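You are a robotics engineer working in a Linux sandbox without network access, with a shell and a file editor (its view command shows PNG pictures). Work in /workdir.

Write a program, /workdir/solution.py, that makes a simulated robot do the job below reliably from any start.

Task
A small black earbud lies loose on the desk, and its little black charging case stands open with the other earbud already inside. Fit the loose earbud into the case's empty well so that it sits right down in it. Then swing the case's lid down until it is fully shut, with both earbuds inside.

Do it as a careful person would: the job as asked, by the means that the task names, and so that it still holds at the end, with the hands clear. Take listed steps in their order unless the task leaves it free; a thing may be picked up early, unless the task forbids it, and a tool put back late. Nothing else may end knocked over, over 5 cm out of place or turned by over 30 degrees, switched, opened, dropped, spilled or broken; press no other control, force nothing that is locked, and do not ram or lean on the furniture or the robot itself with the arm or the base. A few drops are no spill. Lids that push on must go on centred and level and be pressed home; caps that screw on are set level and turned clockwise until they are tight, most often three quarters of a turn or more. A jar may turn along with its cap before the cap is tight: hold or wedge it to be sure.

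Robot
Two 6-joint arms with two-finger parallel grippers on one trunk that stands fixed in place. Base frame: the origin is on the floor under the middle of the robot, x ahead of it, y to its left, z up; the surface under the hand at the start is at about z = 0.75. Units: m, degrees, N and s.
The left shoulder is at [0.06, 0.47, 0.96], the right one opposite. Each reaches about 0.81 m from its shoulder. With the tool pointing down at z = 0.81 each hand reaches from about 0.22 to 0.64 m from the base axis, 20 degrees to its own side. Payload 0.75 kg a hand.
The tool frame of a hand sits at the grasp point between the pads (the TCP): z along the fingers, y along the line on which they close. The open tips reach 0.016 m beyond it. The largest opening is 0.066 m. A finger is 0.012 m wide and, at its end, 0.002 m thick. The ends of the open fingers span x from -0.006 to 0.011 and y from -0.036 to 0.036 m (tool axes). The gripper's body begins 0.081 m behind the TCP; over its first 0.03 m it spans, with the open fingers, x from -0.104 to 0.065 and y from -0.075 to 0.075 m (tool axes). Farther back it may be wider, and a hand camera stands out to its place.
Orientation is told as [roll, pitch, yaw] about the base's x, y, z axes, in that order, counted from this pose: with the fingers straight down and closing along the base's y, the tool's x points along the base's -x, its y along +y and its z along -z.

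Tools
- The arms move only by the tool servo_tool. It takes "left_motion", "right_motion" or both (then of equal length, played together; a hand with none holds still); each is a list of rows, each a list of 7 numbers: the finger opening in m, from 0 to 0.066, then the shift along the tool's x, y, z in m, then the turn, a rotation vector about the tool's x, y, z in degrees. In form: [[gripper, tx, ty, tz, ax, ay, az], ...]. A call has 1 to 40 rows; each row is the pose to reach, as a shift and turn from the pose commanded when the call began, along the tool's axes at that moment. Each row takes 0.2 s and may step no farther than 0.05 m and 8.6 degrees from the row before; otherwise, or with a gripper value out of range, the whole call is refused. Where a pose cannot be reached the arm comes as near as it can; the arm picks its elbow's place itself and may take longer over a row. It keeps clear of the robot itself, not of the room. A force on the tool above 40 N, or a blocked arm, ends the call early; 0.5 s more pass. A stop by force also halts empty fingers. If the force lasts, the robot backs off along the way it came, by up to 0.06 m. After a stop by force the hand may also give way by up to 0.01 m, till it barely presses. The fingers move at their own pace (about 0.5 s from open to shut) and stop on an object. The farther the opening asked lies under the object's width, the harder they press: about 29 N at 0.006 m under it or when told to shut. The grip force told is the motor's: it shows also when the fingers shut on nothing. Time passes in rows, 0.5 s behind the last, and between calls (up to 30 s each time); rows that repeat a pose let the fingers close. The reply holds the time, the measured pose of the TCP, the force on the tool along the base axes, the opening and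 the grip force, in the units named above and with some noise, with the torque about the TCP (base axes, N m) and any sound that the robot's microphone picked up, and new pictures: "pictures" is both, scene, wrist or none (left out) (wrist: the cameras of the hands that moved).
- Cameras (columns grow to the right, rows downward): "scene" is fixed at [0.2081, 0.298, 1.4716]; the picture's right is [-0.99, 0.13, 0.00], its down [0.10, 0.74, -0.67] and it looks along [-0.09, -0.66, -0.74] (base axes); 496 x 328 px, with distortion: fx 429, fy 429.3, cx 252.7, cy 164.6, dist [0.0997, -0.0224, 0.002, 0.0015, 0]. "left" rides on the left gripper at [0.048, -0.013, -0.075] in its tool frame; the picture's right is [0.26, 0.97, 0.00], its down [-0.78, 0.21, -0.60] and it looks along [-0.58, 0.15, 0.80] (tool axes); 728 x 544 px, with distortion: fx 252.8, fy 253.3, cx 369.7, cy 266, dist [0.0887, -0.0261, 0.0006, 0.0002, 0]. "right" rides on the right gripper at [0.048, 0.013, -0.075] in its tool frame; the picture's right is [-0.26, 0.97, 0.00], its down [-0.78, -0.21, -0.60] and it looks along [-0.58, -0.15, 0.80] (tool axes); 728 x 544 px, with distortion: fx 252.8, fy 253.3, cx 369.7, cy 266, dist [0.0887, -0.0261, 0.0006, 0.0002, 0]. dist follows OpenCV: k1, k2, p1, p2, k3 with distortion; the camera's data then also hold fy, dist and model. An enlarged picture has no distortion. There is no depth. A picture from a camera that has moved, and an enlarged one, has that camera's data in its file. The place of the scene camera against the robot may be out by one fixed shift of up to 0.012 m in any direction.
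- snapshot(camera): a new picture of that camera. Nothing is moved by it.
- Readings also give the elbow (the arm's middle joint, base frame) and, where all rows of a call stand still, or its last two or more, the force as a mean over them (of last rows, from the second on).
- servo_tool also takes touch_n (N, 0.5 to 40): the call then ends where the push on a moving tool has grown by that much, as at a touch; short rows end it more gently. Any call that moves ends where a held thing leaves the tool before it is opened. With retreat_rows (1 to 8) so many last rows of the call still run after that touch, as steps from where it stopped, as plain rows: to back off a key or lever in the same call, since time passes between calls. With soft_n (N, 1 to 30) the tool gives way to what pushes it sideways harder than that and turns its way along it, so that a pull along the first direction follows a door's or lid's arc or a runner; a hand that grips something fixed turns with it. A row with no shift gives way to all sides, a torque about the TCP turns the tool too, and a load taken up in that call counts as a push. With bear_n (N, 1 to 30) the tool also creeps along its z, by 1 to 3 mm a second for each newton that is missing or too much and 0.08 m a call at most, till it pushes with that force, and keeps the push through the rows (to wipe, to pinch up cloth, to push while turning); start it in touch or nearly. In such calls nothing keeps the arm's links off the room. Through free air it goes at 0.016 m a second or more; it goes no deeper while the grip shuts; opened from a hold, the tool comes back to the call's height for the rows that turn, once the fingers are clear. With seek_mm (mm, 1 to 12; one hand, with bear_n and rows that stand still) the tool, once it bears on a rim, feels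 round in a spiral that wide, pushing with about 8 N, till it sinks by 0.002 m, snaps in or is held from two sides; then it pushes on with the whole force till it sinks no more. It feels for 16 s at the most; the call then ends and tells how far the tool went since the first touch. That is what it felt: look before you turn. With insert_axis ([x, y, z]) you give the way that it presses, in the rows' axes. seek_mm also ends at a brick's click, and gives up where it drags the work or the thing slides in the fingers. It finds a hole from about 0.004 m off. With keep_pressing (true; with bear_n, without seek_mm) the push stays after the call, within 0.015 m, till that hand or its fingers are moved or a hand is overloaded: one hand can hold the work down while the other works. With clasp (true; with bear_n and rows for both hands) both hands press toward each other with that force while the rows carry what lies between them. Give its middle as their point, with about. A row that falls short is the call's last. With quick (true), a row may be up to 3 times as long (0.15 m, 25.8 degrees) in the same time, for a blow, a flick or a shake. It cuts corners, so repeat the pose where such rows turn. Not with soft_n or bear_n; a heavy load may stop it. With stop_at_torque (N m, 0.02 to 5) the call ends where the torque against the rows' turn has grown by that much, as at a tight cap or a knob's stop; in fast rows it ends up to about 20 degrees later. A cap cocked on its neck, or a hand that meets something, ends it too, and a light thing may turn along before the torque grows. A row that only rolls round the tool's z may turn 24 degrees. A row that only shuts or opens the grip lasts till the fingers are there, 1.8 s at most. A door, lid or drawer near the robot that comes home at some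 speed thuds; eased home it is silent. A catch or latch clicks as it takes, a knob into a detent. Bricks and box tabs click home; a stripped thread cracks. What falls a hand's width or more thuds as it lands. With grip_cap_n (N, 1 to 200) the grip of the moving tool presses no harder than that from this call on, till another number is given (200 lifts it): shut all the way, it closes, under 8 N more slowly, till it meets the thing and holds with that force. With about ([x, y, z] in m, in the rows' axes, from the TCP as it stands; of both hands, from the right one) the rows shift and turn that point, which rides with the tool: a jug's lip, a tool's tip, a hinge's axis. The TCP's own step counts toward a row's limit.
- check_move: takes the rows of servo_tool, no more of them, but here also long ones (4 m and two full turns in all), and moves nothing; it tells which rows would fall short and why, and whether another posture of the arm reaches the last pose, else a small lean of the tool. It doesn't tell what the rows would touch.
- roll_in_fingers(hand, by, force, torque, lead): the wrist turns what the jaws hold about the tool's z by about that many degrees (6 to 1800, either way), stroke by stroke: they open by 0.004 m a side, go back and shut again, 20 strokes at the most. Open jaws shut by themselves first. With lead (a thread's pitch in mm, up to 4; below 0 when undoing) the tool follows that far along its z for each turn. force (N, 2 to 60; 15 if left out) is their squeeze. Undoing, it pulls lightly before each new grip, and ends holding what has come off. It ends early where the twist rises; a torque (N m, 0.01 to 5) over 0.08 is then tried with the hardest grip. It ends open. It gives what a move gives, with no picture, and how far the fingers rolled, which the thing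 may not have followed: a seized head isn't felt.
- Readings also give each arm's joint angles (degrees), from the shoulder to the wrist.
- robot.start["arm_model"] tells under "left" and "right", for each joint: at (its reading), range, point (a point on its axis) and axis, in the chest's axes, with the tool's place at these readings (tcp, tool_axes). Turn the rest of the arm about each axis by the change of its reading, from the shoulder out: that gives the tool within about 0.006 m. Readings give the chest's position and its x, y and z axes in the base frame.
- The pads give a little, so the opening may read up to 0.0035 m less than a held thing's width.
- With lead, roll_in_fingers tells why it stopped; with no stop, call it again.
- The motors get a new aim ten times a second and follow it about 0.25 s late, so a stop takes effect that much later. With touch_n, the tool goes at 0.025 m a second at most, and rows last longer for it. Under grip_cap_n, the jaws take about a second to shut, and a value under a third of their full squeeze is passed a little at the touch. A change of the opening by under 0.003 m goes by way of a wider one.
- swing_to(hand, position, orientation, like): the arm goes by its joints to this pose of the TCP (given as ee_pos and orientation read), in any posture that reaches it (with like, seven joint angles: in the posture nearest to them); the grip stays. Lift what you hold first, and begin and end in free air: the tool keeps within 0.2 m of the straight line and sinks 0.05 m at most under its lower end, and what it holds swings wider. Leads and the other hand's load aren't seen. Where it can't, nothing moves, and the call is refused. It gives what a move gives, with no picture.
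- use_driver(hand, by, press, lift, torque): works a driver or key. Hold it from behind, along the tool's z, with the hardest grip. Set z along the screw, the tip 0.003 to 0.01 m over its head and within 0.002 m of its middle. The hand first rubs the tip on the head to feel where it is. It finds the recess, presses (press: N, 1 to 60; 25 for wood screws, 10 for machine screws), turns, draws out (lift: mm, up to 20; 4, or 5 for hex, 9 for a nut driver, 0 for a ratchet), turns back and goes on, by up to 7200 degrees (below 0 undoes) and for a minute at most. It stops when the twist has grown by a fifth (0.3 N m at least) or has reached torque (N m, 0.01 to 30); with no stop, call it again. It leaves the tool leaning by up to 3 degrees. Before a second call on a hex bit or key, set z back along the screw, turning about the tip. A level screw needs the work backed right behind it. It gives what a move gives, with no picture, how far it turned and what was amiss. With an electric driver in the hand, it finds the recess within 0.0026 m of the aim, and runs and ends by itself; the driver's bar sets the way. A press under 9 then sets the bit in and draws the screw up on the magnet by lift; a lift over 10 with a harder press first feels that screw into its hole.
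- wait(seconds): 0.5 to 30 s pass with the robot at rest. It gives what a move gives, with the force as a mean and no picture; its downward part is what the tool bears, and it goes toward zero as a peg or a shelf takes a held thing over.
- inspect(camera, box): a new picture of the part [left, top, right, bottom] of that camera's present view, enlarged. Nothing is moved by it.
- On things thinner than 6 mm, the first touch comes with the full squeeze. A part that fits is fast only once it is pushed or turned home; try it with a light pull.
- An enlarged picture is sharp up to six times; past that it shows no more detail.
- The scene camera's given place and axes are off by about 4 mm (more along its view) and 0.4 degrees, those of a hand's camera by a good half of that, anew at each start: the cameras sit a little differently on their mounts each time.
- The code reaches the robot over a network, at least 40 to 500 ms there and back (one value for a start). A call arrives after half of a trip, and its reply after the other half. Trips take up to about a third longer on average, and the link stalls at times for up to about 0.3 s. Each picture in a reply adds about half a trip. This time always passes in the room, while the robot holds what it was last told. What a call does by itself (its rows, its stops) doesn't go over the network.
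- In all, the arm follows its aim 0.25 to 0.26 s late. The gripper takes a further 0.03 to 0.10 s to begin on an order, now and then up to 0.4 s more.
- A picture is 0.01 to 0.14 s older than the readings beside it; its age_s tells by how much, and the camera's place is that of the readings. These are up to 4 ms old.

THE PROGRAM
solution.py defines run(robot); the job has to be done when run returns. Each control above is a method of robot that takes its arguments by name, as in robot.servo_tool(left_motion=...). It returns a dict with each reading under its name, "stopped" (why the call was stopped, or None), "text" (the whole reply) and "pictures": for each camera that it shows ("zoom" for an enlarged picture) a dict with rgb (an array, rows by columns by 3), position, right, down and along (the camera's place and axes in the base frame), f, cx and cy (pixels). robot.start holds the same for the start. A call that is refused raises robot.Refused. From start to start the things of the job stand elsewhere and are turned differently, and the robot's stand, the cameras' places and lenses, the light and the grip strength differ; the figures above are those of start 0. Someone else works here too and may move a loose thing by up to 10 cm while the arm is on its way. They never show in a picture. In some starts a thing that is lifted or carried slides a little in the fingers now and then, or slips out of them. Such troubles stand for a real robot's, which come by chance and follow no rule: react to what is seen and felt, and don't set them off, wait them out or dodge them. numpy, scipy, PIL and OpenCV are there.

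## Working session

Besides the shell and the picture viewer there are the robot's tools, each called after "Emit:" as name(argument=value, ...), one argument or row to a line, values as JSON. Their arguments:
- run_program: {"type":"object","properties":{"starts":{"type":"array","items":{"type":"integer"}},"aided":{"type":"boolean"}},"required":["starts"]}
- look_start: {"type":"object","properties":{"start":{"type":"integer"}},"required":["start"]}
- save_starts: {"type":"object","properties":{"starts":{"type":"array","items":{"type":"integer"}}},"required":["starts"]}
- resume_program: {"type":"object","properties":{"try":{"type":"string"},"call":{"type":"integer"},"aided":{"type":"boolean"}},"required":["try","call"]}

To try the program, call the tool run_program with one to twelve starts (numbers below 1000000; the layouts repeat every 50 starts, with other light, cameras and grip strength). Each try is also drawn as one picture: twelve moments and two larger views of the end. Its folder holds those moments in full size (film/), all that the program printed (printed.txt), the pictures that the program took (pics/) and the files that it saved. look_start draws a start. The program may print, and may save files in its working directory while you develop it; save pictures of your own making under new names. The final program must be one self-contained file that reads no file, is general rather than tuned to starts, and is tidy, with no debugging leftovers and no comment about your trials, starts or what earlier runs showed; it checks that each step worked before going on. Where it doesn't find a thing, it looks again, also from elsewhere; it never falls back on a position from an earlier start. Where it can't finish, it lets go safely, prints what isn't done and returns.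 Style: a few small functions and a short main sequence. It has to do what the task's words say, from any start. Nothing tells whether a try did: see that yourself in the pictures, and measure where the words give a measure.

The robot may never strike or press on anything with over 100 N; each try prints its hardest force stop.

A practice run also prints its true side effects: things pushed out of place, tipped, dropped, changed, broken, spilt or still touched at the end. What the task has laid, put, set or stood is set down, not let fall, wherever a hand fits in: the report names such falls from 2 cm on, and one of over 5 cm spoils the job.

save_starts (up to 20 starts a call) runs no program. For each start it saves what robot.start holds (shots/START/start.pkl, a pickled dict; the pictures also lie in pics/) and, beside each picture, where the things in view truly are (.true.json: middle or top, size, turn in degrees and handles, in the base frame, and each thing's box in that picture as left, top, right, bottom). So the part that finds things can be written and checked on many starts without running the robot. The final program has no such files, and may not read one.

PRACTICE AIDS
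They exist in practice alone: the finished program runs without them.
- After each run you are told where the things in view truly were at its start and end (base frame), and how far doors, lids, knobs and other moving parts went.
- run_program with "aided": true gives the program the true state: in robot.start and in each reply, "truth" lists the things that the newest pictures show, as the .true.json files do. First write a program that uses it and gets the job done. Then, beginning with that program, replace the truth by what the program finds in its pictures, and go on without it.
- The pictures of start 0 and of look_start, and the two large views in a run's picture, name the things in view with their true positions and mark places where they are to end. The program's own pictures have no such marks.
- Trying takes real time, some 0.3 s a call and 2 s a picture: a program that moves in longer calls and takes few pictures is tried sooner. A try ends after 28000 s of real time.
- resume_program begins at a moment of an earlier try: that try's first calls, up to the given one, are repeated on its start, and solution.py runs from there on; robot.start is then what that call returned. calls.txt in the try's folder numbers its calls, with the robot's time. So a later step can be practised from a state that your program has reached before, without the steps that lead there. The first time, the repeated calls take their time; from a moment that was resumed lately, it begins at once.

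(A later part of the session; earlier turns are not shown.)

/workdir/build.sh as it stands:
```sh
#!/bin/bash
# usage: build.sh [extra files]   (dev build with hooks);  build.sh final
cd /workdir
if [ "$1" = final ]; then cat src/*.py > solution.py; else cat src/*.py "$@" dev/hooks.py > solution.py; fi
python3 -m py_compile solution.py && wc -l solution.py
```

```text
truly, at the start (base frame, m): left earbud middle [0.263, 0.013, 0.759], turned 28.0 degrees; left earbud well top [0.28, -0.135, 0.754], turned -88.0 degrees; earbud case lid middle [0.309, -0.15, 0.784], turned to 105.0 degrees (shut 0.0, open 105.0); keyboard right alt key middle [0.389, -0.01, 0.759], slid to -0.0 (shut 0.0, open 0.002); keyboard dot key middle [0.408, -0.002, 0.759], slid to -0.0 (shut 0.0, open 0.002); keyboard menu key middle [0.387, -0.038, 0.759], slid to -0.0 (shut 0.0, open 0.002); keyboard comma key middle [0.409, 0.016, 0.759], slid to -0.0 (shut 0.0, open 0.002); keyboard slash key middle [0.407, -0.021, 0.759], slid to -0.0 (shut 0.0, open 0.002); keyboard m key middle [0.41, 0.035, 0.759], slid to -0.0 (shut 0.0, open 0.002); keyboard space key middle [0.393, 0.064, 0.759], slid to -0.0 (shut 0.0, open 0.002); keyboard l key middle [0.427, 0.006, 0.759], slid to -0.0 (shut 0.0, open 0.002); keyboard n key middle [0.411, 0.053, 0.759], slid to -0.0 (shut 0.0, open 0.002); keyboard semicolon key middle [0.426, -0.012, 0.759], slid to -0.0 (shut 0.0, open 0.002); keyboard k key middle [0.428, 0.025, 0.759], slid to -0.0 (shut 0.0, open 0.002); keyboard right control key middle [0.386, -0.066, 0.759], slid to -0.0 (shut 0.0, open 0.002); keyboard right shift key middle [0.405, -0.055, 0.759], slid to -0.0 (shut 0.0, open 0.002)
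truly, at the end (base frame, m): left earbud middle [0.277, -0.133, 0.763], turned -89.0 degrees; left earbud well top [0.277, -0.132, 0.754], turned -87.0 degrees; earbud case lid middle [0.277, -0.147, 0.777], turned to -0.0 degrees (shut 0.0, open 105.0); cord sleeve middle [0.316, 0.349, 0.758], turned -87.0 degrees; keyboard control key middle [0.4, 0.184, 0.759], slid to -0.0 (shut 0.0, open 0.002); keyboard function key middle [0.398, 0.158, 0.759], slid to -0.0 (shut 0.0, open 0.002); right earbud middle [0.277, -0.162, 0.763], turned -91.0 degrees; keyboard shift key middle [0.418, 0.176, 0.759], slid to -0.0 (shut 0.0, open 0.002); headphone lead middle [0.403, 0.353, 0.758]; keyboard alt key middle [0.397, 0.135, 0.759], slid to -0.0 (shut 0.0, open 0.002); keyboard caps lock key middle [0.437, 0.179, 0.759], slid to -0.0 (shut 0.0, open 0.002); keyboard z key middle [0.416, 0.146, 0.759], slid to -0.0 (shut 0.0, open 0.002); earbud case middle [0.277, -0.147, 0.759], turned -89.0 degrees; keyboard a key middle [0.435, 0.154, 0.759], slid to -0.0 (shut 0.0, open 0.002); keyboard x key middle [0.415, 0.127, 0.759], slid to -0.0 (shut 0.0, open 0.002); keyboard tab key middle [0.455, 0.18, 0.759], slid to -0.0 (shut 0.0, open 0.002)
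truly, parts that move: earbud case lid turns from 0 (shut) to 105 (open) degrees: 105 at the start, -0 to 105 on the way, -0 at the end; keyboard right alt key slides from 0 (shut) to 2 (open) mm: -0 at the start, -0 to -0 on the way, -0 at the end; keyboard dot key slides from 0 (shut) to 2 (open) mm: -0 at the start, -0 to -0 on the way, -0 at the end; keyboard menu key slides from 0 (shut) to 2 (open) mm: -0 at the start, -0 to -0 on the way, -0 at the end; keyboard comma key slides from 0 (shut) to 2 (open) mm: -0 at the start, -0 to -0 on the way, -0 at the end; keyboard slash key slides from 0 (shut) to 2 (open) mm: -0 at the start, -0 to -0 on the way, -0 at the end; keyboard m key slides from 0 (shut) to 2 (open) mm: -0 at the start, -0 to -0 on the way, -0 at the end; keyboard space key slides from 0 (shut) to 2 (open) mm: -0 at the start, -0 to -0 on the way, -0 at the end

start 1035: the program ran to its end; ended at 178 s after 82 calls; force stops 0; side effects: none; picture: runs/037_start1035/film.png
truly, at the start (base frame, m): left earbud middle [0.322, -0.092, 0.759], turned -13.0 degrees; left earbud well top [0.28, -0.135, 0.754], turned -88.0 degrees; earbud case lid middle [0.309, -0.15, 0.784], turned to 105.0 degrees (shut 0.0, open 105.0); keyboard menu key middle [0.387, -0.038, 0.759], slid to -0.0 (shut 0.0, open 0.002); keyboard right alt key middle [0.389, -0.01, 0.759], slid to -0.0 (shut 0.0, open 0.002); keyboard keypad enter key middle [0.387, -0.209, 0.759], slid to -0.0 (shut 0.0, open 0.002); keyboard right control key middle [0.386, -0.066, 0.759], slid to -0.0 (shut 0.0, open 0.002); right earbud middle [0.28, -0.165, 0.763], turned -90.0 degrees; keyboard keypad dot key middle [0.379, -0.19, 0.759], slid to -0.0 (shut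 0.0, open 0.002); keyboard slash key middle [0.407, -0.021, 0.759], slid to -0.0 (shut 0.0, open 0.002); keyboard left arrow key middle [0.384, -0.093, 0.759], slid to -0.0 (shut 0.0, open 0.002); keyboard right shift key middle [0.405, -0.055, 0.759], slid to -0.0 (shut 0.0, open 0.002); keyboard dot key middle [0.408, -0.002, 0.759], slid to -0.0 (shut 0.0, open 0.002); keyboard keypad three key middle [0.397, -0.191, 0.759], slid to -0.0 (shut 0.0, open 0.002); keyboard comma key middle [0.409, 0.016, 0.759], slid to -0.0 (shut 0.0, open 0.002); keyboard down arrow key middle [0.383, -0.112, 0.759], slid to -0.0 (shut 0.0, open 0.002)
truly, at the end (base frame, m): left earbud middle [0.276, -0.134, 0.763], turned -90.0 degrees; left earbud well top [0.277, -0.133, 0.754], turned -88.0 degrees; earbud case lid middle [0.277, -0.148, 0.777], turned to -0.0 degrees (shut 0.0, open 105.0); cord sleeve middle [0.316, 0.349, 0.758], turned -87.0 degrees; keyboard control key middle [0.4, 0.184, 0.759], slid to -0.0 (shut 0.0, open 0.002); keyboard function key middle [0.398, 0.158, 0.759], slid to -0.0 (shut 0.0, open 0.002); keyboard shift key middle [0.418, 0.176, 0.759], slid to -0.0 (shut 0.0, open 0.002); right earbud middle [0.277, -0.163, 0.763], turned -91.0 degrees; headphone lead middle [0.403, 0.353, 0.758]; keyboard alt key middle [0.397, 0.135, 0.759], slid to -0.0 (shut 0.0, open 0.002); keyboard caps lock key middle [0.437, 0.179, 0.759], slid to -0.0 (shut 0.0, open 0.002); keyboard z key middle [0.416, 0.146, 0.759], slid to -0.0 (shut 0.0, open 0.002); earbud case middle [0.277, -0.148, 0.759], turned -90.0 degrees; keyboard a key middle [0.435, 0.154, 0.759], slid to -0.0 (shut 0.0, open 0.002); keyboard x key middle [0.415, 0.127, 0.759], slid to -0.0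 (shut 0.0, open 0.002); keyboard tab key middle [0.455, 0.18, 0.759], slid to -0.0 (shut 0.0, open 0.002)
truly, parts that move: earbud case lid turns from 0 (shut) to 105 (open) degrees: 105 at the start, -0 to 105 on the way, -0 at the end; keyboard menu key slides from 0 (shut) to 2 (open) mm: -0 at the start, -0 to -0 on the way, -0 at the end; keyboard right alt key slides from 0 (shut) to 2 (open) mm: -0 at the start, -0 to -0 on the way, -0 at the end; keyboard keypad enter key slides from 0 (shut) to 2 (open) mm: -0 at the start, -0 to -0 on the way, -0 at the end; keyboard right control key slides from 0 (shut) to 2 (open) mm: -0 at the start, -0 to -0 on the way, -0 at the end; keyboard keypad dot key slides from 0 (shut) to 2 (open) mm: -0 at the start, -0 to -0 on the way, -0 at the end; keyboard slash key slides from 0 (shut) to 2 (open) mm: -0 at the start, -0 to -0 on the way, -0 at the end; keyboard left arrow key slides from 0 (shut) to 2 (open) mm: -0 at the start, -0 to -0 on the way, -0 at the end

start 1036: the program ran to its end; ended at 271 s after 131 calls; force stops 0; side effects: none; picture: runs/037_start1036/film.png
truly, at the start (base frame, m): left earbud middle [0.22, -0.098, 0.759], turned -106.0 degrees; left earbud well top [0.28, -0.135, 0.754], turned -88.0 degrees; earbud case lid middle [0.309, -0.15, 0.784], turned to 105.0 degrees (shut 0.0, open 105.0); keyboard menu key middle [0.387, -0.038, 0.759], slid to -0.0 (shut 0.0, open 0.002); keyboard right alt key middle [0.389, -0.01, 0.759], slid to -0.0 (shut 0.0, open 0.002); keyboard right control key middle [0.386, -0.066, 0.759], slid to -0.0 (shut 0.0, open 0.002); keyboard left arrow key middle [0.384, -0.093, 0.759], slid to -0.0 (shut 0.0, open 0.002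); keyboard slash key middle [0.407, -0.021, 0.759], slid to -0.0 (shut 0.0, open 0.002); keyboard right shift key middle [0.405, -0.055, 0.759], slid to -0.0 (shut 0.0, open 0.002); keyboard dot key middle [0.408, -0.002, 0.759], slid to -0.0 (shut 0.0, open 0.002); keyboard comma key middle [0.409, 0.016, 0.759], slid to -0.0 (shut 0.0, open 0.002); keyboard down arrow key middle [0.383, -0.112, 0.759], slid to -0.0 (shut 0.0, open 0.002); earbud case middle [0.28, -0.15, 0.759], turned -90.0 degrees; keyboard m key middle [0.41, 0.035, 0.759], slid to -0.0 (shut 0.0, open 0.002); keyboard quote key middle [0.425, -0.031, 0.759], slid to -0.0 (shut 0.0, open 0.002); keyboard semicolon key middle [0.426, -0.012, 0.759], slid to -0.0 (shut 0.0, open 0.002)
truly, at the end (base frame, m): left earbud middle [0.276, -0.133, 0.763], turned -88.0 degrees; left earbud well top [0.277, -0.132, 0.754], turned -86.0 degrees; earbud case lid middle [0.277, -0.147, 0.777], turned to -0.0 degrees (shut 0.0, open 105.0); cord sleeve middle [0.316, 0.349, 0.758], turned -87.0 degrees; keyboard control key middle [0.4, 0.184, 0.759], slid to -0.0 (shut 0.0, open 0.002); keyboard function key middle [0.398, 0.158, 0.759], slid to -0.0 (shut 0.0, open 0.002); keyboard shift key middle [0.418, 0.176, 0.759], slid to -0.0 (shut 0.0, open 0.002); headphone lead middle [0.403, 0.353, 0.758]; right earbud middle [0.277, -0.162, 0.763], turned -90.0 degrees; keyboard alt key middle [0.397, 0.135, 0.759], slid to -0.0 (shut 0.0, open 0.002); keyboard caps lock key middle [0.437, 0.179, 0.759], slid to -0.0 (shut 0.0, open 0.002); keyboard z key middle [0.416, 0.146, 0.759], slid to -0.0 (shut 0.0, open 0.002); earbud case middle [0.278, -0.147, 0.759], turned -88.0 degrees; keyboard a key middle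 [0.435, 0.154, 0.759], slid to -0.0 (shut 0.0, open 0.002); keyboard tab key middle [0.455, 0.181, 0.759], slid to -0.0 (shut 0.0, open 0.002); keyboard x key middle [0.415, 0.127, 0.759], slid to -0.0 (shut 0.0, open 0.002)
truly, parts that move: earbud case lid turns from 0 (shut) to 105 (open) degrees: 105 at the start, -0 to 105 on the way, -0 at the end; keyboard menu key slides from 0 (shut) to 2 (open) mm: -0 at the start, -0 to -0 on the way, -0 at the end; keyboard right alt key slides from 0 (shut) to 2 (open) mm: -0 at the start, -0 to -0 on the way, -0 at the end; keyboard right control key slides from 0 (shut) to 2 (open) mm: -0 at the start, -0 to -0 on the way, -0 at the end; keyboard left arrow key slides from 0 (shut) to 2 (open) mm: -0 at the start, -0 to -0 on the way, -0 at the end; keyboard slash key slides from 0 (shut) to 2 (open) mm: -0 at the start, -0 to -0 on the way, -0 at the end; keyboard right shift key slides from 0 (shut) to 2 (open) mm: -0 at the start, -0 to -0 on the way, -0 at the end; keyboard dot key slides from 0 (shut) to 2 (open) mm: -0 at the start, -0 to -0 on the way, -0 at the end
Trouble: the earbud is not to be seen as and where it should be

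start 1037: the program ran to its end; ended at 120 s after 64 calls; force stops 0; side effects: none; picture: runs/037_start1037/film.png
truly, at the start (base frame, m): left earbud middle [0.219, 0.002, 0.759], turned -90.0 degrees; left earbud well top [0.28, -0.135, 0.754], turned -88.0 degrees; earbud case lid middle [0.309, -0.15, 0.784], turned to 105.0 degrees (shut 0.0, open 105.0); left monitor power button middle [0.493, -0.266, 1.101], slid to -0.0 (shut 0.0, open 0.002); keyboard right alt key middle [0.389, -0.01, 0.759], slid to -0.0 (shut 0.0, open 0.002); keyboard keypad enter key middle [0.387, -0.209, 0.759], slid to -0.0 (shut 0.0, open 0.002); keyboard menu key middle [0.387, -0.038, 0.759], slid to -0.0 (shut 0.0, open 0.002); keyboard keypad dot key middle [0.379, -0.19, 0.759], slid to -0.0 (shut 0.0, open 0.002); keyboard right control key middle [0.386, -0.066, 0.759], slid to -0.0 (shut 0.0, open 0.002); right earbud middle [0.28, -0.165, 0.763], turned -90.0 degrees; keyboard slash key middle [0.407, -0.021, 0.759], slid to -0.0 (shut 0.0, open 0.002); keyboard dot key middle [0.408, -0.002, 0.759], slid to -0.0 (shut 0.0, open 0.002); keyboard keypad three key middle [0.397, -0.191, 0.759], slid to -0.0 (shut 0.0, open 0.002); keyboard comma key middle [0.409, 0.016, 0.759], slid to -0.0 (shut 0.0, open 0.002); keyboard right shift key middle [0.405, -0.055, 0.759], slid to -0.0 (shut 0.0, open 0.002); keyboard left arrow key middle [0.384, -0.093, 0.759], slid to -0.0 (shut 0.0, open 0.002)
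truly, at the end (base frame, m): left earbud middle [0.276, -0.135, 0.763], turned -89.0 degrees; left earbud well top [0.276, -0.134, 0.754], turned -87.0 degrees; earbud case lid middle [0.276, -0.149, 0.777], turned to -0.0 degrees (shut 0.0, open 105.0); cord sleeve middle [0.316, 0.349, 0.758], turned -87.0 degrees; keyboard control key middle [0.4, 0.184, 0.759], slid to -0.0 (shut 0.0, open 0.002); keyboard function key middle [0.398, 0.158, 0.759], slid to -0.0 (shut 0.0, open 0.002); right earbud middle [0.276, -0.163, 0.763], turned -89.0 degrees; keyboard shift key middle [0.418, 0.176, 0.759], slid to -0.0 (shut 0.0, open 0.002); headphone lead middle [0.403, 0.353, 0.758]; keyboard alt key middle [0.397, 0.135, 0.759], slid to -0.0 (shut 0.0, open 0.002); keyboard caps lock key middle [0.437, 0.179, 0.759], slid to -0.0 (shut 0.0, open 0.002); earbud case middle [0.276, -0.149, 0.759], turned -89.0 degrees; keyboard z key middle [0.416, 0.146, 0.759], slid to -0.0 (shut 0.0, open 0.002); keyboard a key middle [0.435, 0.154, 0.759], slid to -0.0 (shut 0.0, open 0.002); keyboard x key middle [0.415, 0.127, 0.759], slid to -0.0 (shut 0.0, open 0.002); keyboard tab key middle [0.455, 0.18, 0.759], slid to -0.0 (shut 0.0, open 0.002)
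truly, parts that move: earbud case lid turns from 0 (shut) to 105 (open) degrees: 105 at the start, -0 to 105 on the way, -0 at the end; left monitor power button slides from 0 (shut) to 2 (open) mm: -0 at the start, -0 to -0 on the way, -0 at the end; keyboard right alt key slides from 0 (shut) to 2 (open) mm: -0 at the start, -0 to -0 on the way, -0 at the end; keyboard keypad enter key slides from 0 (shut) to 2 (open) mm: -0 at the start, -0 to -0 on the way, -0 at the end; keyboard menu key slides from 0 (shut) to 2 (open) mm: -0 at the start, -0 to -0 on the way, -0 at the end; keyboard keypad dot key slides from 0 (shut) to 2 (open) mm: -0 at the start, -0 to -0 on the way, -0 at the end; keyboard right control key slides from 0 (shut) to 2 (open) mm: -0 at the start, -0 to -0 on the way, -0 at the end; keyboard slash key slides from 0 (shut) to 2 (open) mm: -0 at the start, -0 to -0 on the way, -0 at the end

start 1038: the program ran to its end; ended at 234 s after 110 calls; force stops 0; side effects: none; picture: runs/037_start1038/film.png
truly, at the start (base frame, m): left earbud middle [0.297, -0.024, 0.759], turned 128.0 degrees; left earbud well top [0.28, -0.135, 0.754], turned -88.0 degrees; earbud case lid middle [0.309, -0.15, 0.784], turned to 105.0 degrees (shut 0.0, open 105.0); keyboard right alt key middle [0.389, -0.01, 0.759], slid to -0.0 (shut 0.0, open 0.002); keyboard menu key middle [0.387, -0.038, 0.759], slid to -0.0 (shut 0.0, open 0.002); keyboard right control key middle [0.386, -0.066, 0.759], slid to -0.0 (shut 0.0, open 0.002); keyboard slash key middle [0.407, -0.021, 0.759], slid to -0.0 (shut 0.0, open 0.002); keyboard dot key middle [0.408, -0.002, 0.759], slid to -0.0 (shut 0.0, open 0.002); keyboard comma key middle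 [0.409, 0.016, 0.759], slid to -0.0 (shut 0.0, open 0.002); keyboard space key middle [0.393, 0.064, 0.759], slid to -0.0 (shut 0.0, open 0.002); keyboard right shift key middle [0.405, -0.055, 0.759], slid to -0.0 (shut 0.0, open 0.002); keyboard m key middle [0.41, 0.035, 0.759], slid to -0.0 (shut 0.0, open 0.002); keyboard left arrow key middle [0.384, -0.093, 0.759], slid to -0.0 (shut 0.0, open 0.002); keyboard n key middle [0.411, 0.053, 0.759], slid to -0.0 (shut 0.0, open 0.002); keyboard semicolon key middle [0.426, -0.012, 0.759], slid to -0.0 (shut 0.0, open 0.002); keyboard quote key middle [0.425, -0.031, 0.759], slid to -0.0 (shut 0.0, open 0.002)
truly, at the end (base frame, m): left earbud middle [0.275, -0.133, 0.763], turned -88.0 degrees; left earbud well top [0.275, -0.132, 0.754], turned -86.0 degrees; earbud case lid middle [0.275, -0.147, 0.777], turned to -0.0 degrees (shut 0.0, open 105.0); cord sleeve middle [0.316, 0.349, 0.758], turned -87.0 degrees; keyboard control key middle [0.4, 0.184, 0.759], slid to -0.0 (shut 0.0, open 0.002); right earbud middle [0.275, -0.162, 0.763], turned -88.0 degrees; keyboard function key middle [0.398, 0.158, 0.759], slid to -0.0 (shut 0.0, open 0.002); keyboard shift key middle [0.418, 0.176, 0.759], slid to -0.0 (shut 0.0, open 0.002); headphone lead middle [0.403, 0.353, 0.758]; earbud case middle [0.275, -0.147, 0.759], turned -88.0 degrees; keyboard alt key middle [0.397, 0.135, 0.759], slid to -0.0 (shut 0.0, open 0.002); keyboard caps lock key middle [0.437, 0.179, 0.759], slid to -0.0 (shut 0.0, open 0.002); keyboard z key middle [0.416, 0.146, 0.759], slid to -0.0 (shut 0.0, open 0.002); keyboard a key middle [0.435, 0.154, 0.759], slid to -0.0 (shut 0.0, open 0.002); keyboard tab key middle [0.455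, 0.18, 0.759], slid to -0.0 (shut 0.0, open 0.002); keyboard x key middle [0.415, 0.127, 0.759], slid to -0.0 (shut 0.0, open 0.002)
truly, parts that move: earbud case lid turns from 0 (shut) to 105 (open) degrees: 105 at the start, -0 to 105 on the way, -0 at the end; keyboard right alt key slides from 0 (shut) to 2 (open) mm: -0 at the start, -0 to -0 on the way, -0 at the end; keyboard menu key slides from 0 (shut) to 2 (open) mm: -0 at the start, -0 to -0 on the way, -0 at the end; keyboard right control key slides from 0 (shut) to 2 (open) mm: -0 at the start, -0 to -0 on the way, -0 at the end; keyboard slash key slides from 0 (shut) to 2 (open) mm: -0 at the start, -0 to -0 on the way, -0 at the end; keyboard dot key slides from 0 (shut) to 2 (open) mm: -0 at the start, -0 to -0 on the way, -0 at the end; keyboard comma key slides from 0 (shut) to 2 (open) mm: -0 at the start, -0 to -0 on the way, -0 at the end; keyboard space key slides from 0 (shut) to 2 (open) mm: -0 at the start, -0 to -0 on the way, -0 at the end
Trouble: the earbud is not to be seen as and where it should be

start 1039: the program ran to its end; ended at 133 s after 69 calls; force stops 0; side effects: none; picture: runs/037_start1039/film.png
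truly, at the start (base frame, m): left earbud middle [0.282, -0.012, 0.759], turned 35.0 degrees; left earbud well top [0.28, -0.135, 0.754], turned -88.0 degrees; earbud case lid middle [0.309, -0.15, 0.784], turned to 105.0 degrees (shut 0.0, open 105.0); keyboard keypad enter key middle [0.387, -0.209, 0.759], slid to -0.0 (shut 0.0, open 0.002); keyboard keypad dot key middle [0.379, -0.19, 0.759], slid to -0.0 (shut 0.0, open 0.002); right earbud middle [0.28, -0.165, 0.763], turned -90.0 degrees; keyboard keypad three key middle [0.397, -0.191, 0.759], slid to -0.0 (shut 0.0, open 0.002); keyboard keypad plus key middle [0.424, -0.211, 0.759], slid to -0.0 (shut 0.0, open 0.002); keyboard keypad six key middle [0.416, -0.193, 0.759], slid to -0.0 (shut 0.0, open 0.002); keyboard keypad zero key middle [0.38, -0.163, 0.759], slid to -0.0 (shut 0.0, open 0.002); keyboard keypad two key middle [0.398, -0.173, 0.759], slid to -0.0 (shut 0.0, open 0.002); earbud case middle [0.28, -0.15, 0.759], turned -90.0 degrees; keyboard keypad five key middle [0.417, -0.174, 0.759], slid to -0.0 (shut 0.0, open 0.002); keyboard keypad nine key middle [0.434, -0.194, 0.759], slid to -0.0 (shut 0.0, open 0.002); keyboard keypad one key middle [0.399, -0.155, 0.759], slid to -0.0 (shut 0.0, open 0.002); upper mouse button middle [0.474, -0.408, 0.813], slid to -0.0 (shut 0.0, open 0.001)
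truly, at the end (base frame, m): left earbud middle [0.277, -0.135, 0.763], turned -89.0 degrees; left earbud well top [0.277, -0.133, 0.754], turned -87.0 degrees; earbud case lid middle [0.277, -0.148, 0.777], turned to -0.0 degrees (shut 0.0, open 105.0); cord sleeve middle [0.316, 0.349, 0.758], turned -87.0 degrees; keyboard control key middle [0.4, 0.184, 0.759], slid to -0.0 (shut 0.0, open 0.002); keyboard function key middle [0.398, 0.158, 0.759], slid to -0.0 (shut 0.0, open 0.002); right earbud middle [0.276, -0.162, 0.763], turned -91.0 degrees; keyboard shift key middle [0.418, 0.176, 0.759], slid to -0.0 (shut 0.0, open 0.002); keyboard alt key middle [0.397, 0.135, 0.759], slid to -0.0 (shut 0.0, open 0.002); keyboard caps lock key middle [0.437, 0.179, 0.759], slid to -0.0 (shut 0.0, open 0.002); keyboard z key middle [0.416, 0.146, 0.759], slid to -0.0 (shut 0.0, open 0.002); earbud case middle [0.277, -0.148, 0.759], turned -89.0 degrees; headphone lead middle [0.403, 0.353, 0.758]; keyboard a key middle [0.435, 0.154, 0.759], slid to -0.0 (shut 0.0, open 0.002); keyboard x key middle [0.415, 0.127, 0.759], slid to -0.0 (shut 0.0, open 0.002); keyboard tab key middle [0.455, 0.18, 0.759], slid to -0.0 (shut 0.0, open 0.002)
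truly, parts that move: earbud case lid turns from 0 (shut) to 105 (open) degrees: 105 at the start, -0 to 105 on the way, -0 at the end; keyboard keypad enter key slides from 0 (shut) to 2 (open) mm: -0 at the start, -0 to -0 on the way, -0 at the end; keyboard keypad dot key slides from 0 (shut) to 2 (open) mm: -0 at the start, -0 to -0 on the way, -0 at the end; keyboard keypad three key slides from 0 (shut) to 2 (open) mm: -0 at the start, -0 to -0 on the way, -0 at the end; keyboard keypad plus key slides from 0 (shut) to 2 (open) mm: -0 at the start, -0 to -0 on the way, -0 at the end; keyboard keypad six key slides from 0 (shut) to 2 (open) mm: -0 at the start, -0 to -0 on the way, -0 at the end; keyboard keypad zero key slides from 0 (shut) to 2 (open) mm: -0 at the start, -0 to -0 on the way, -0 at the end; keyboard keypad two key slides from 0 (shut) to 2 (open) mm: -0 at the start, -0 to -0 on the way, -0 at the end
```

```bash
cd /workdir && ./build.sh final && wc -l solution.py && awk 'length>120' solution.py | wc -l && grep -n -i -E "hook|pickle|open\(|truth|debug|trial|log\b" solution.py; python3 -m pyflakes solution.py 2>&1 | head; ls runs | tail -5
```

```text
862 solution.py
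862 solution.py
0
219:            red = np.log(cv2.resize(red, None, fx=scale, fy=scale, interpolation=cv2.INTER_AREA) + 20)
259:    scale = min(1.0, 1.2 ** np.round(np.log(1 / (grain * zoom)) / np.log(1.2)))
python3.13: No module named pyflakes
037_start1035
037_start1036
037_start1037
037_start1038
037_start1039
```

```bash
cd /workdir && cat src/a_shapes.py src/b_sight.py
```

```text
"""Fits the loose earbud into its charging case and shuts the lid.

Lengths are in mm and angles in degrees; a place is a 4 x 4 pose in the base frame.
The arms' readings are too coarse for the well, so the outlines of the earbud, the case and the
fingertips are fitted to the hand camera's pictures and every approach is corrected by sight.
"""
from collections import namedtuple
from contextlib import suppress

import cv2
import numpy as np
from numpy.linalg import inv, norm
from scipy.spatial import ConvexHull
from scipy.spatial.transform import Rotation

DESK_Z = 750.0
GAP = 4.0            # between the earbud and each open finger
OPEN = 26.0          # about the opening that the earbud needs
SQUEEZE = 9.7        # the opening asked for a firm grip on it
GRIP_HEIGHT = 6.0    # of the fingertips over the earbud's underside
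LEAN = 6.0           # of the hand, to keep its camera off the robot's stand
ATTEMPTS = 7


class Failed(Exception):
    """A step did not work."""


# ---------------------------------------------------------------- places

def shift(x=0.0, y=0.0, z=0.0):
    place = np.eye(4)
    place[:3, 3] = x, y, z
    return place


def turn(x=0.0, y=0.0, z=0.0):
    place = np.eye(4)
    place[:3, :3] = cv2.Rodrigues(np.radians([x, y, z]))[0]
    return place


def carry(place, points):
    return np.asarray(points, float) @ place[:3, :3].T + place[:3, 3]


def rotvec(place):
    return Rotation.from_matrix(place[:3, :3]).as_rotvec(degrees=True)


def yaw(place):
    return np.degrees(np.arctan2(place[1, 0] - place[0, 1], place[0, 0] + place[1, 1]))


def tilt(place):
    return np.degrees(np.arccos(np.clip(place[2, 2], -1, 1)))


def moved_to(place, position):
    return shift(*(position - place[:3, 3])) @ place


def turned(place, by):
    """The place turned about its own origin, by a turn in the base's axes."""
    return moved_to(by @ place, place[:3, 3])


def upright(place):
    """The place of a thing that stands on the desk, without its seeming tilt."""
    return shift(*carry(place, [0, 0, 10])) @ turn(z=yaw(place)) @ shift(z=-10)


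def between(a, b, share):
    return moved_to(turn(*share * rotvec(b @ inv(a))) @ a, (1 - share) * a[:3, 3] + share * b[:3, 3])


def distance(a, b):
    return norm(a[:3, 3] - b[:3, 3])


def angle(a, b):
    return norm(rotvec(b @ inv(a)))


DOWN = turn(y=180)


# ---------------------------------------------------------------- shapes
# A shape is a list of parts, the later in front of the earlier. A solid part shows the hull of its
# points, another is a flat polygon. Tone is 1 if it is lighter than what is round it, -1 if darker
# and 0 if either; a part without weight only hides.

Part = namedtuple("Part", "points solid tone weight", defaults=[1.0])


def flat(xy, z):
    xy = np.reshape(xy, (-1, 2))
    return np.c_[xy, np.full(len(xy), z)]


def mirrored(quarter):
    q = np.reshape(quarter, (-1, 2))
    return np.vstack([q, q[::-1] * [-1, 1], -q, q[::-1] * [1, -1]])


def circle(x, y, z, radius):
    t = np.radians(np.arange(0, 360, 30))
    return flat(np.c_[x + radius * np.cos(t), y + radius * np.sin(t)], z)


def rounded(half_x, half_y, radius, z):
    t = np.linspace(0, np.pi / 2, 6)
    return flat(mirrored(np.c_[half_x + radius * (np.cos(t) - 1), half_y + radius * (np.sin(t) - 1)]), z)


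def letter_l(left, foot, right, bar, stem, top, z):
    return flat([left, foot, right, foot, right, bar, stem, bar, stem, top, left, top], z)


def placed(place, shape):
    return [part._replace(points=carry(place, part.points)) for part in shape]


def solids(place, shape):
    return [carry(place, part.points) for part in shape if part.solid]


def clearance(mine, theirs):
    """The least gap between two lists of solids; it errs on the small side."""
    def gap(points, solid):
        faces = ConvexHull(solid).equations
        return (points @ faces[:, :3].T + faces[:, 3]).min(0).max()
    return min(max(gap(a, b), gap(b, a)) for a in mine for b in theirs)


# The earbud: origin under its middle, y toward the ear tip.
BUD_RING = mirrored([7.84, 3.23, 7.09, 5.99, 4.94, 8.14, 1.97, 8.91])
BUD_BODY = np.vstack([flat(BUD_RING * k, z) for k, z in [(0.83, 0), (1, 3.6), (1, 8.6), (0.93, 11.1), (0.7, 12.2)]])
BUD_BOX = flat(mirrored([8, 9]), 0)
BUD_TIP = np.vstack([circle(0, 4, z, r) for r, z in [(3.5, 12.25), (4.5, 14.25), (3.5, 18.25)]])
BUD_MARK = letter_l(-3.75, -5.23, 4.14, -3.55, -1.54, 5.3, 12.25)
FAR_BUD = [Part(BUD_BODY, True, -1, 0.5), Part(BUD_MARK, False, 1, 2.0), Part(BUD_TIP, True, 0)]
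# From near by the glossy body's edge is unsure.
BUD = [Part(BUD_BODY, True, -1, 0.15), Part(BUD_MARK, False, 1, 2.0), Part(BUD_TIP, True, 0, 1.5)]

# The case: origin under its middle, y toward the hinge; the other earbud is a part of it.
WELL = shift(-15, 0, 4)
WELL_DEPTH = 7.5
HINGE = shift(0, 17.4, 19)
LID_OPEN = 105.0
TUB = [Part(np.vstack([rounded(31.87, 17.02, 11.76, 18.64), rounded(31.6, 16.57, 11.8, 7.65),
                       rounded(28.6, 13.8, 9.2, 0.5)]), True, -1),
       Part(rounded(30.28, 15.08, 10.45, 19.29), False, -1),
       Part(letter_l(-4.02, -1.76, -1.38, -1.14, -3.24, 1.79, 11.55), False, 1, 2.0),
       Part(flat([11.11, -4.47, 13.02, -4.47, 13.02, -1.04, 15.18, -1.04, 17.26, -4.47, 19.41, -4.47,
                  17.23, -1.04, 19.2, 3, 17.2, 5.4, 11.11, 5.4], 16.3), False, 1, 0.7),
       Part(BUD_TIP + [15, 0, 4], True, 0, 0.0)]
LID = [Part(np.vstack([rounded(31.85, 17, 11.8, 19.2), rounded(31.6, 16.57, 11.8, 27.5),
                       rounded(30.2, 15.5, 11.4, 29.4)]), True, -1, 0.5)]


def lid_at(swing):
    return HINGE @ turn(x=-swing) @ inv(HINGE)


CASE = TUB + placed(lid_at(LID_OPEN), LID)
SHUT_CASE = [Part(np.vstack([TUB[0].points, LID[0].points]), True, -1)]

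TIPS = shift(2.4, 0, 16)   # about where the fingertips are in the tool's frame


def fingers(opening):
    """Both fingers, with the origin between their tips and the tool's axes."""
    tip = np.vstack([flat([5, -0.17, -5, -0.17, 5, 1.5, -5, 1.5], 0),
                     flat([11, 3.5, -15.2, 2.7, 10.9, 15.15, -15, 15], -30)])
    root = np.vstack([flat([12, 3.5, -16.7, 2.7, 12, 15.15, -16.5, 15], -27),
                      flat([25, 7, -30, 8, 28, 45, -30, 45], -70)])
    return [Part((points + [0, opening / 2, 0]) * [1, side, 1], True, -1, weight)
            for points, weight in [(tip, 1.0), (root, 0.0)] for side in (-1, 1)]


# ---------------------------------------------------------------- sight

def camera_of(picture):
    axes = np.stack([picture["right"], picture["down"], picture["along"]], 1)
    return shift(*np.multiply(picture["position"], 1000)) @ turn(*rotvec(axes))


class View:
    """A picture with its camera, and the solids that hide parts of it."""

    def __init__(self, picture, camera, hidden=()):
        self.picture, self.camera, self.hidden = picture, camera, list(hidden)
        self.image = cv2.GaussianBlur(picture["rgb"].astype(np.float32), (0, 0), 1.0)
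        self.size = np.array(self.image.shape[1::-1])
        self.fields = {}

    def project(self, points):
        d = (points - self.camera[:3, 3]) @ self.camera[:3, :3]
        return self.picture["f"] * d[..., :2] / np.maximum(d[..., 2:], 5) + [self.picture["cx"], self.picture["cy"]]

    def on_level(self, pixel, z):
        ray = self.camera[:3, :3] @ np.r_[(pixel - [self.picture["cx"], self.picture["cy"]]) / self.picture["f"], 1]
        return self.camera[:3, 3] + ray * (z - self.camera[2, 3]) / ray[2]

    def pixels_per_mm(self, point):
        return self.picture["f"] / max(5.0, (point - self.camera[:3, 3]) @ self.camera[:3, 2])

    def cover(self):
        mask = np.zeros(self.size[::-1], np.uint8)
        for points in self.hidden:
            cv2.fillConvexPoly(mask, cv2.convexHull(self.project(points).round().astype(np.int32)), 1)
        return mask

    def field(self, scale):
        """The directions in which the picture gets lighter, on a shrunken copy."""
        if scale not in self.fields:
            red = cv2.GaussianBlur(self.image[..., 0], (0, 0), 0.8 / scale)
            red = np.log(cv2.resize(red, None, fx=scale, fy=scale, interpolation=cv2.INTER_AREA) + 20)
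            slope = np.dstack(np.gradient(red)[::-1])
            slope /= norm(slope, axis=2, keepdims=True) + 0.025
            slope[cv2.dilate(cv2.resize(self.cover(), red.shape[::-1]), np.ones((5, 5))) > 0] = 0
            self.fields[scale] = slope.astype(np.float32)
        return self.fields[scale]


def outline(view, shape, place, step, cover=None):
    """Points on the shape's visible edges, with their outward directions in the picture, tones and weights."""
    cover = np.zeros(view.size[::-1], np.uint8) if cover is None else cover.copy()
    found = []
    for part in shape[::-1]:
        pixels = view.project(carry(place, part.points)).astype(np.float32)
        i = cv2.convexHull(pixels, returnPoints=False)[:, 0] if part.solid else np.arange(len(pixels))
        i = i if cv2.contourArea(pixels[i], True) > 0 else i[::-1]
        j = np.roll(i, -1)
        sides = pixels[j] - pixels[i]
        lengths = norm(sides, axis=1) + 1e-6
        ends = np.cumsum(lengths)
        along = np.arange(step / 2, ends[-1] if part.weight else 0, step)
        k = np.searchsorted(ends, along)
        t = (1 - (ends[k] - along) / lengths[k])[:, None]
        at, normals = pixels[i[k]] + t * sides[k], sides[k, ::-1] * [1, -1] / lengths[k, None]
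        seen = np.all((at > 4) & (at < view.size - 5), axis=1)
        for aside in (-3, 0, 3):
            u, v = np.clip(at + aside * normals, 0, view.size - 1).astype(int).T
            seen &= cover[v, u] == 0
        points = part.points[i[k]] * (1 - t) + part.points[j[k]] * t
        found.append(np.c_[points, normals, np.tile([part.tone, part.weight], (len(k), 1))][seen])
        cv2.fillPoly(cover, [pixels[i].round().astype(np.int32)], 1)
    found = np.vstack(found)
    return found[:, :3], found[:, 3:5], found[:, 5], found[:, 6]


def slide(view, shape, place, radius):
    """Slides the outline up to radius over the picture; gives the best agreement and its place."""
    middle = carry(place, shape[0].points.mean(0))
    grain = 0.3 + np.ptp(shape[0].points) / 160
    zoom = view.pixels_per_mm(middle)
    scale = min(1.0, 1.2 ** np.round(np.log(1 / (grain * zoom)) / np.log(1.2)))
    points, normals, tones, weights = outline(view, shape, place, 1.5 / scale)
    if np.count_nonzero(tones) < 20:
        return 0.0, place
    cells = ((view.project(carry(place, points)) + 0.5) * scale).astype(int)
    corner, room = cells.min(0), int(radius * zoom * scale) + 1
    size = cells.max(0) - corner + 1
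    stencil = np.zeros((*size[::-1], 2), np.float32)
    np.add.at(stencil, tuple((cells - corner).T[::-1]), -normals * (tones * weights)[:, None])
    window = cv2.warpAffine(view.field(scale), np.c_[np.eye(2), room - corner], tuple(size + 2 * room))
    _, best, _, at = cv2.minMaxLoc(cv2.matchTemplate(window, stencil, cv2.TM_CCORR))
    found = view.on_level(view.project(middle) + (np.array(at) - room) / scale, middle[2])
    return best / np.sum(np.abs(tones) * weights), shift(*(found - middle)) @ place


def nearest_edges(view, pixels, normals, tones, reach):
    """How far along its normal each pixel's edge lies, and how clear it is (0 to 1)."""
    steps = np.arange(-reach - 2, reach + 2.01, 0.5)
    lines = (pixels[:, None] + steps[None, :, None] * normals[:, None]).astype(np.float32)
    colours = cv2.remap(view.image, lines, None, cv2.INTER_LINEAR, borderMode=cv2.BORDER_REPLICATE)
    fall = (colours[:, :-4] - colours[:, 4:]) / (colours.mean((1, 2), keepdims=True) + 25)
    fall = np.where(tones[:, None] == 0, np.abs(fall).max(2), fall[..., 0] * tones[:, None])
    steps, rows = steps[2:-2], np.arange(len(pixels))
    k = np.argmax(fall * np.exp(-0.5 * (steps / reach) ** 2), axis=1).clip(1, len(steps) - 2)
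    for _ in range(3):
        k = (k + np.sign(fall[rows, k + 1] - fall[rows, k - 1]).astype(int)
             * (np.maximum(fall[rows, k + 1], fall[rows, k - 1]) > fall[rows, k])).clip(1, len(steps) - 2)
    before, peak, after = fall[rows, k - 1], fall[rows, k], fall[rows, k + 1]
    finer = np.clip(0.5 * (before - after) / np.minimum(before - 2 * peak + after, -1e-6), -1, 1)
    return steps[k] + 0.5 * finer, np.clip(peak / 0.1, 0, 1) ** 2


def fit(view, shape, guess, reach, doubt):
    """Draws the outline onto the picture's edges; gives the share that agrees and the place.

    doubt tells how far the guess may be off, along and about the shape's own axes.
    """
    middle = shift(*shape[0].points.mean(0))
    cover, change = view.cover(), np.zeros(6)
    zoom = view.pixels_per_mm((guess @ middle)[:3, 3])

    def place(x):
        return guess @ middle @ shift(*x[:3]) @ turn(*x[3:]) @ inv(middle)

    for span in np.r_[np.geomspace(max(reach * zoom, 3), 3, 8), 3, 3]:
        points, normals, tones, weights = outline(view, shape, place(change), 4, cover)
        if len(points) < 20:
            return 0.0, guess
        pixels = view.project(carry(place(change), points))
        miss, clear = nearest_edges(view, pixels, normals, tones, span)
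        slopes = np.array([np.sum((view.project(carry(place(change + 0.01 * e), points)) - pixels) * normals, 1)
                           for e in np.eye(6)]).T / 0.01
        step, hold = np.zeros(6), np.diag((2.0 / np.array(doubt)) ** 2)
        for _ in range(6):
            trust = weights * clear / (1 + ((miss - slopes @ step) / (span / 3)) ** 2)
            pull = slopes.T * trust
            step = np.linalg.solve(pull @ slopes + hold, pull @ miss - hold @ change)
        change += step
    return np.average(clear * (np.abs(miss) < np.clip(0.4 * zoom, 1.5, 2.2)), weights=weights), place(change)


def best_of(finds):
    return max(finds, key=lambda found: found[0])


def locate(view, shape, guess, radius, twist=10, doubt=(20, 20, 20, 5, 5, 20)):
    """The share of the outline that agrees and the place of a shape within radius and twist of the guess."""
    found = []
    for nearer in (0, -0.04, 0.04):
        start = shift(*nearer * (view.camera - guess)[:3, 3]) @ guess
        _, start = best_of(slide(view, shape, start @ turn(z=by), radius) for by in range(-twist, twist + 1, 5))
        for reach in (1.0, 2.5):
            _, place = fit(view, shape, start, reach, doubt)
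            found.append(fit(view, shape, place, 1.0, doubt))
        if best_of(found)[0] > 0.8:
            break
    return best_of(found)


def search(view, shape):
    """The four likeliest places of a shape that stands anywhere on the desk in the picture."""
    spots = [view.on_level(np.array([u, v]), DESK_Z) for u in np.linspace(0, view.size[0], 9)[1::2]
             for v in np.linspace(0, view.size[1], 7)[1::2]]
    tries = [slide(view, shape, shift(*spot) @ turn(z=twist), 100 / view.pixels_per_mm(spot))
             for spot in spots for twist in range(0, 360, 15)]
    best = []
    for score, place in sorted(tries, key=lambda found: -found[0])[:40]:
        if all(distance(place, other) > 10 or angle(place, other) > 35 for _, other in best):
            best.append((score, place))
    return best[:4]
```

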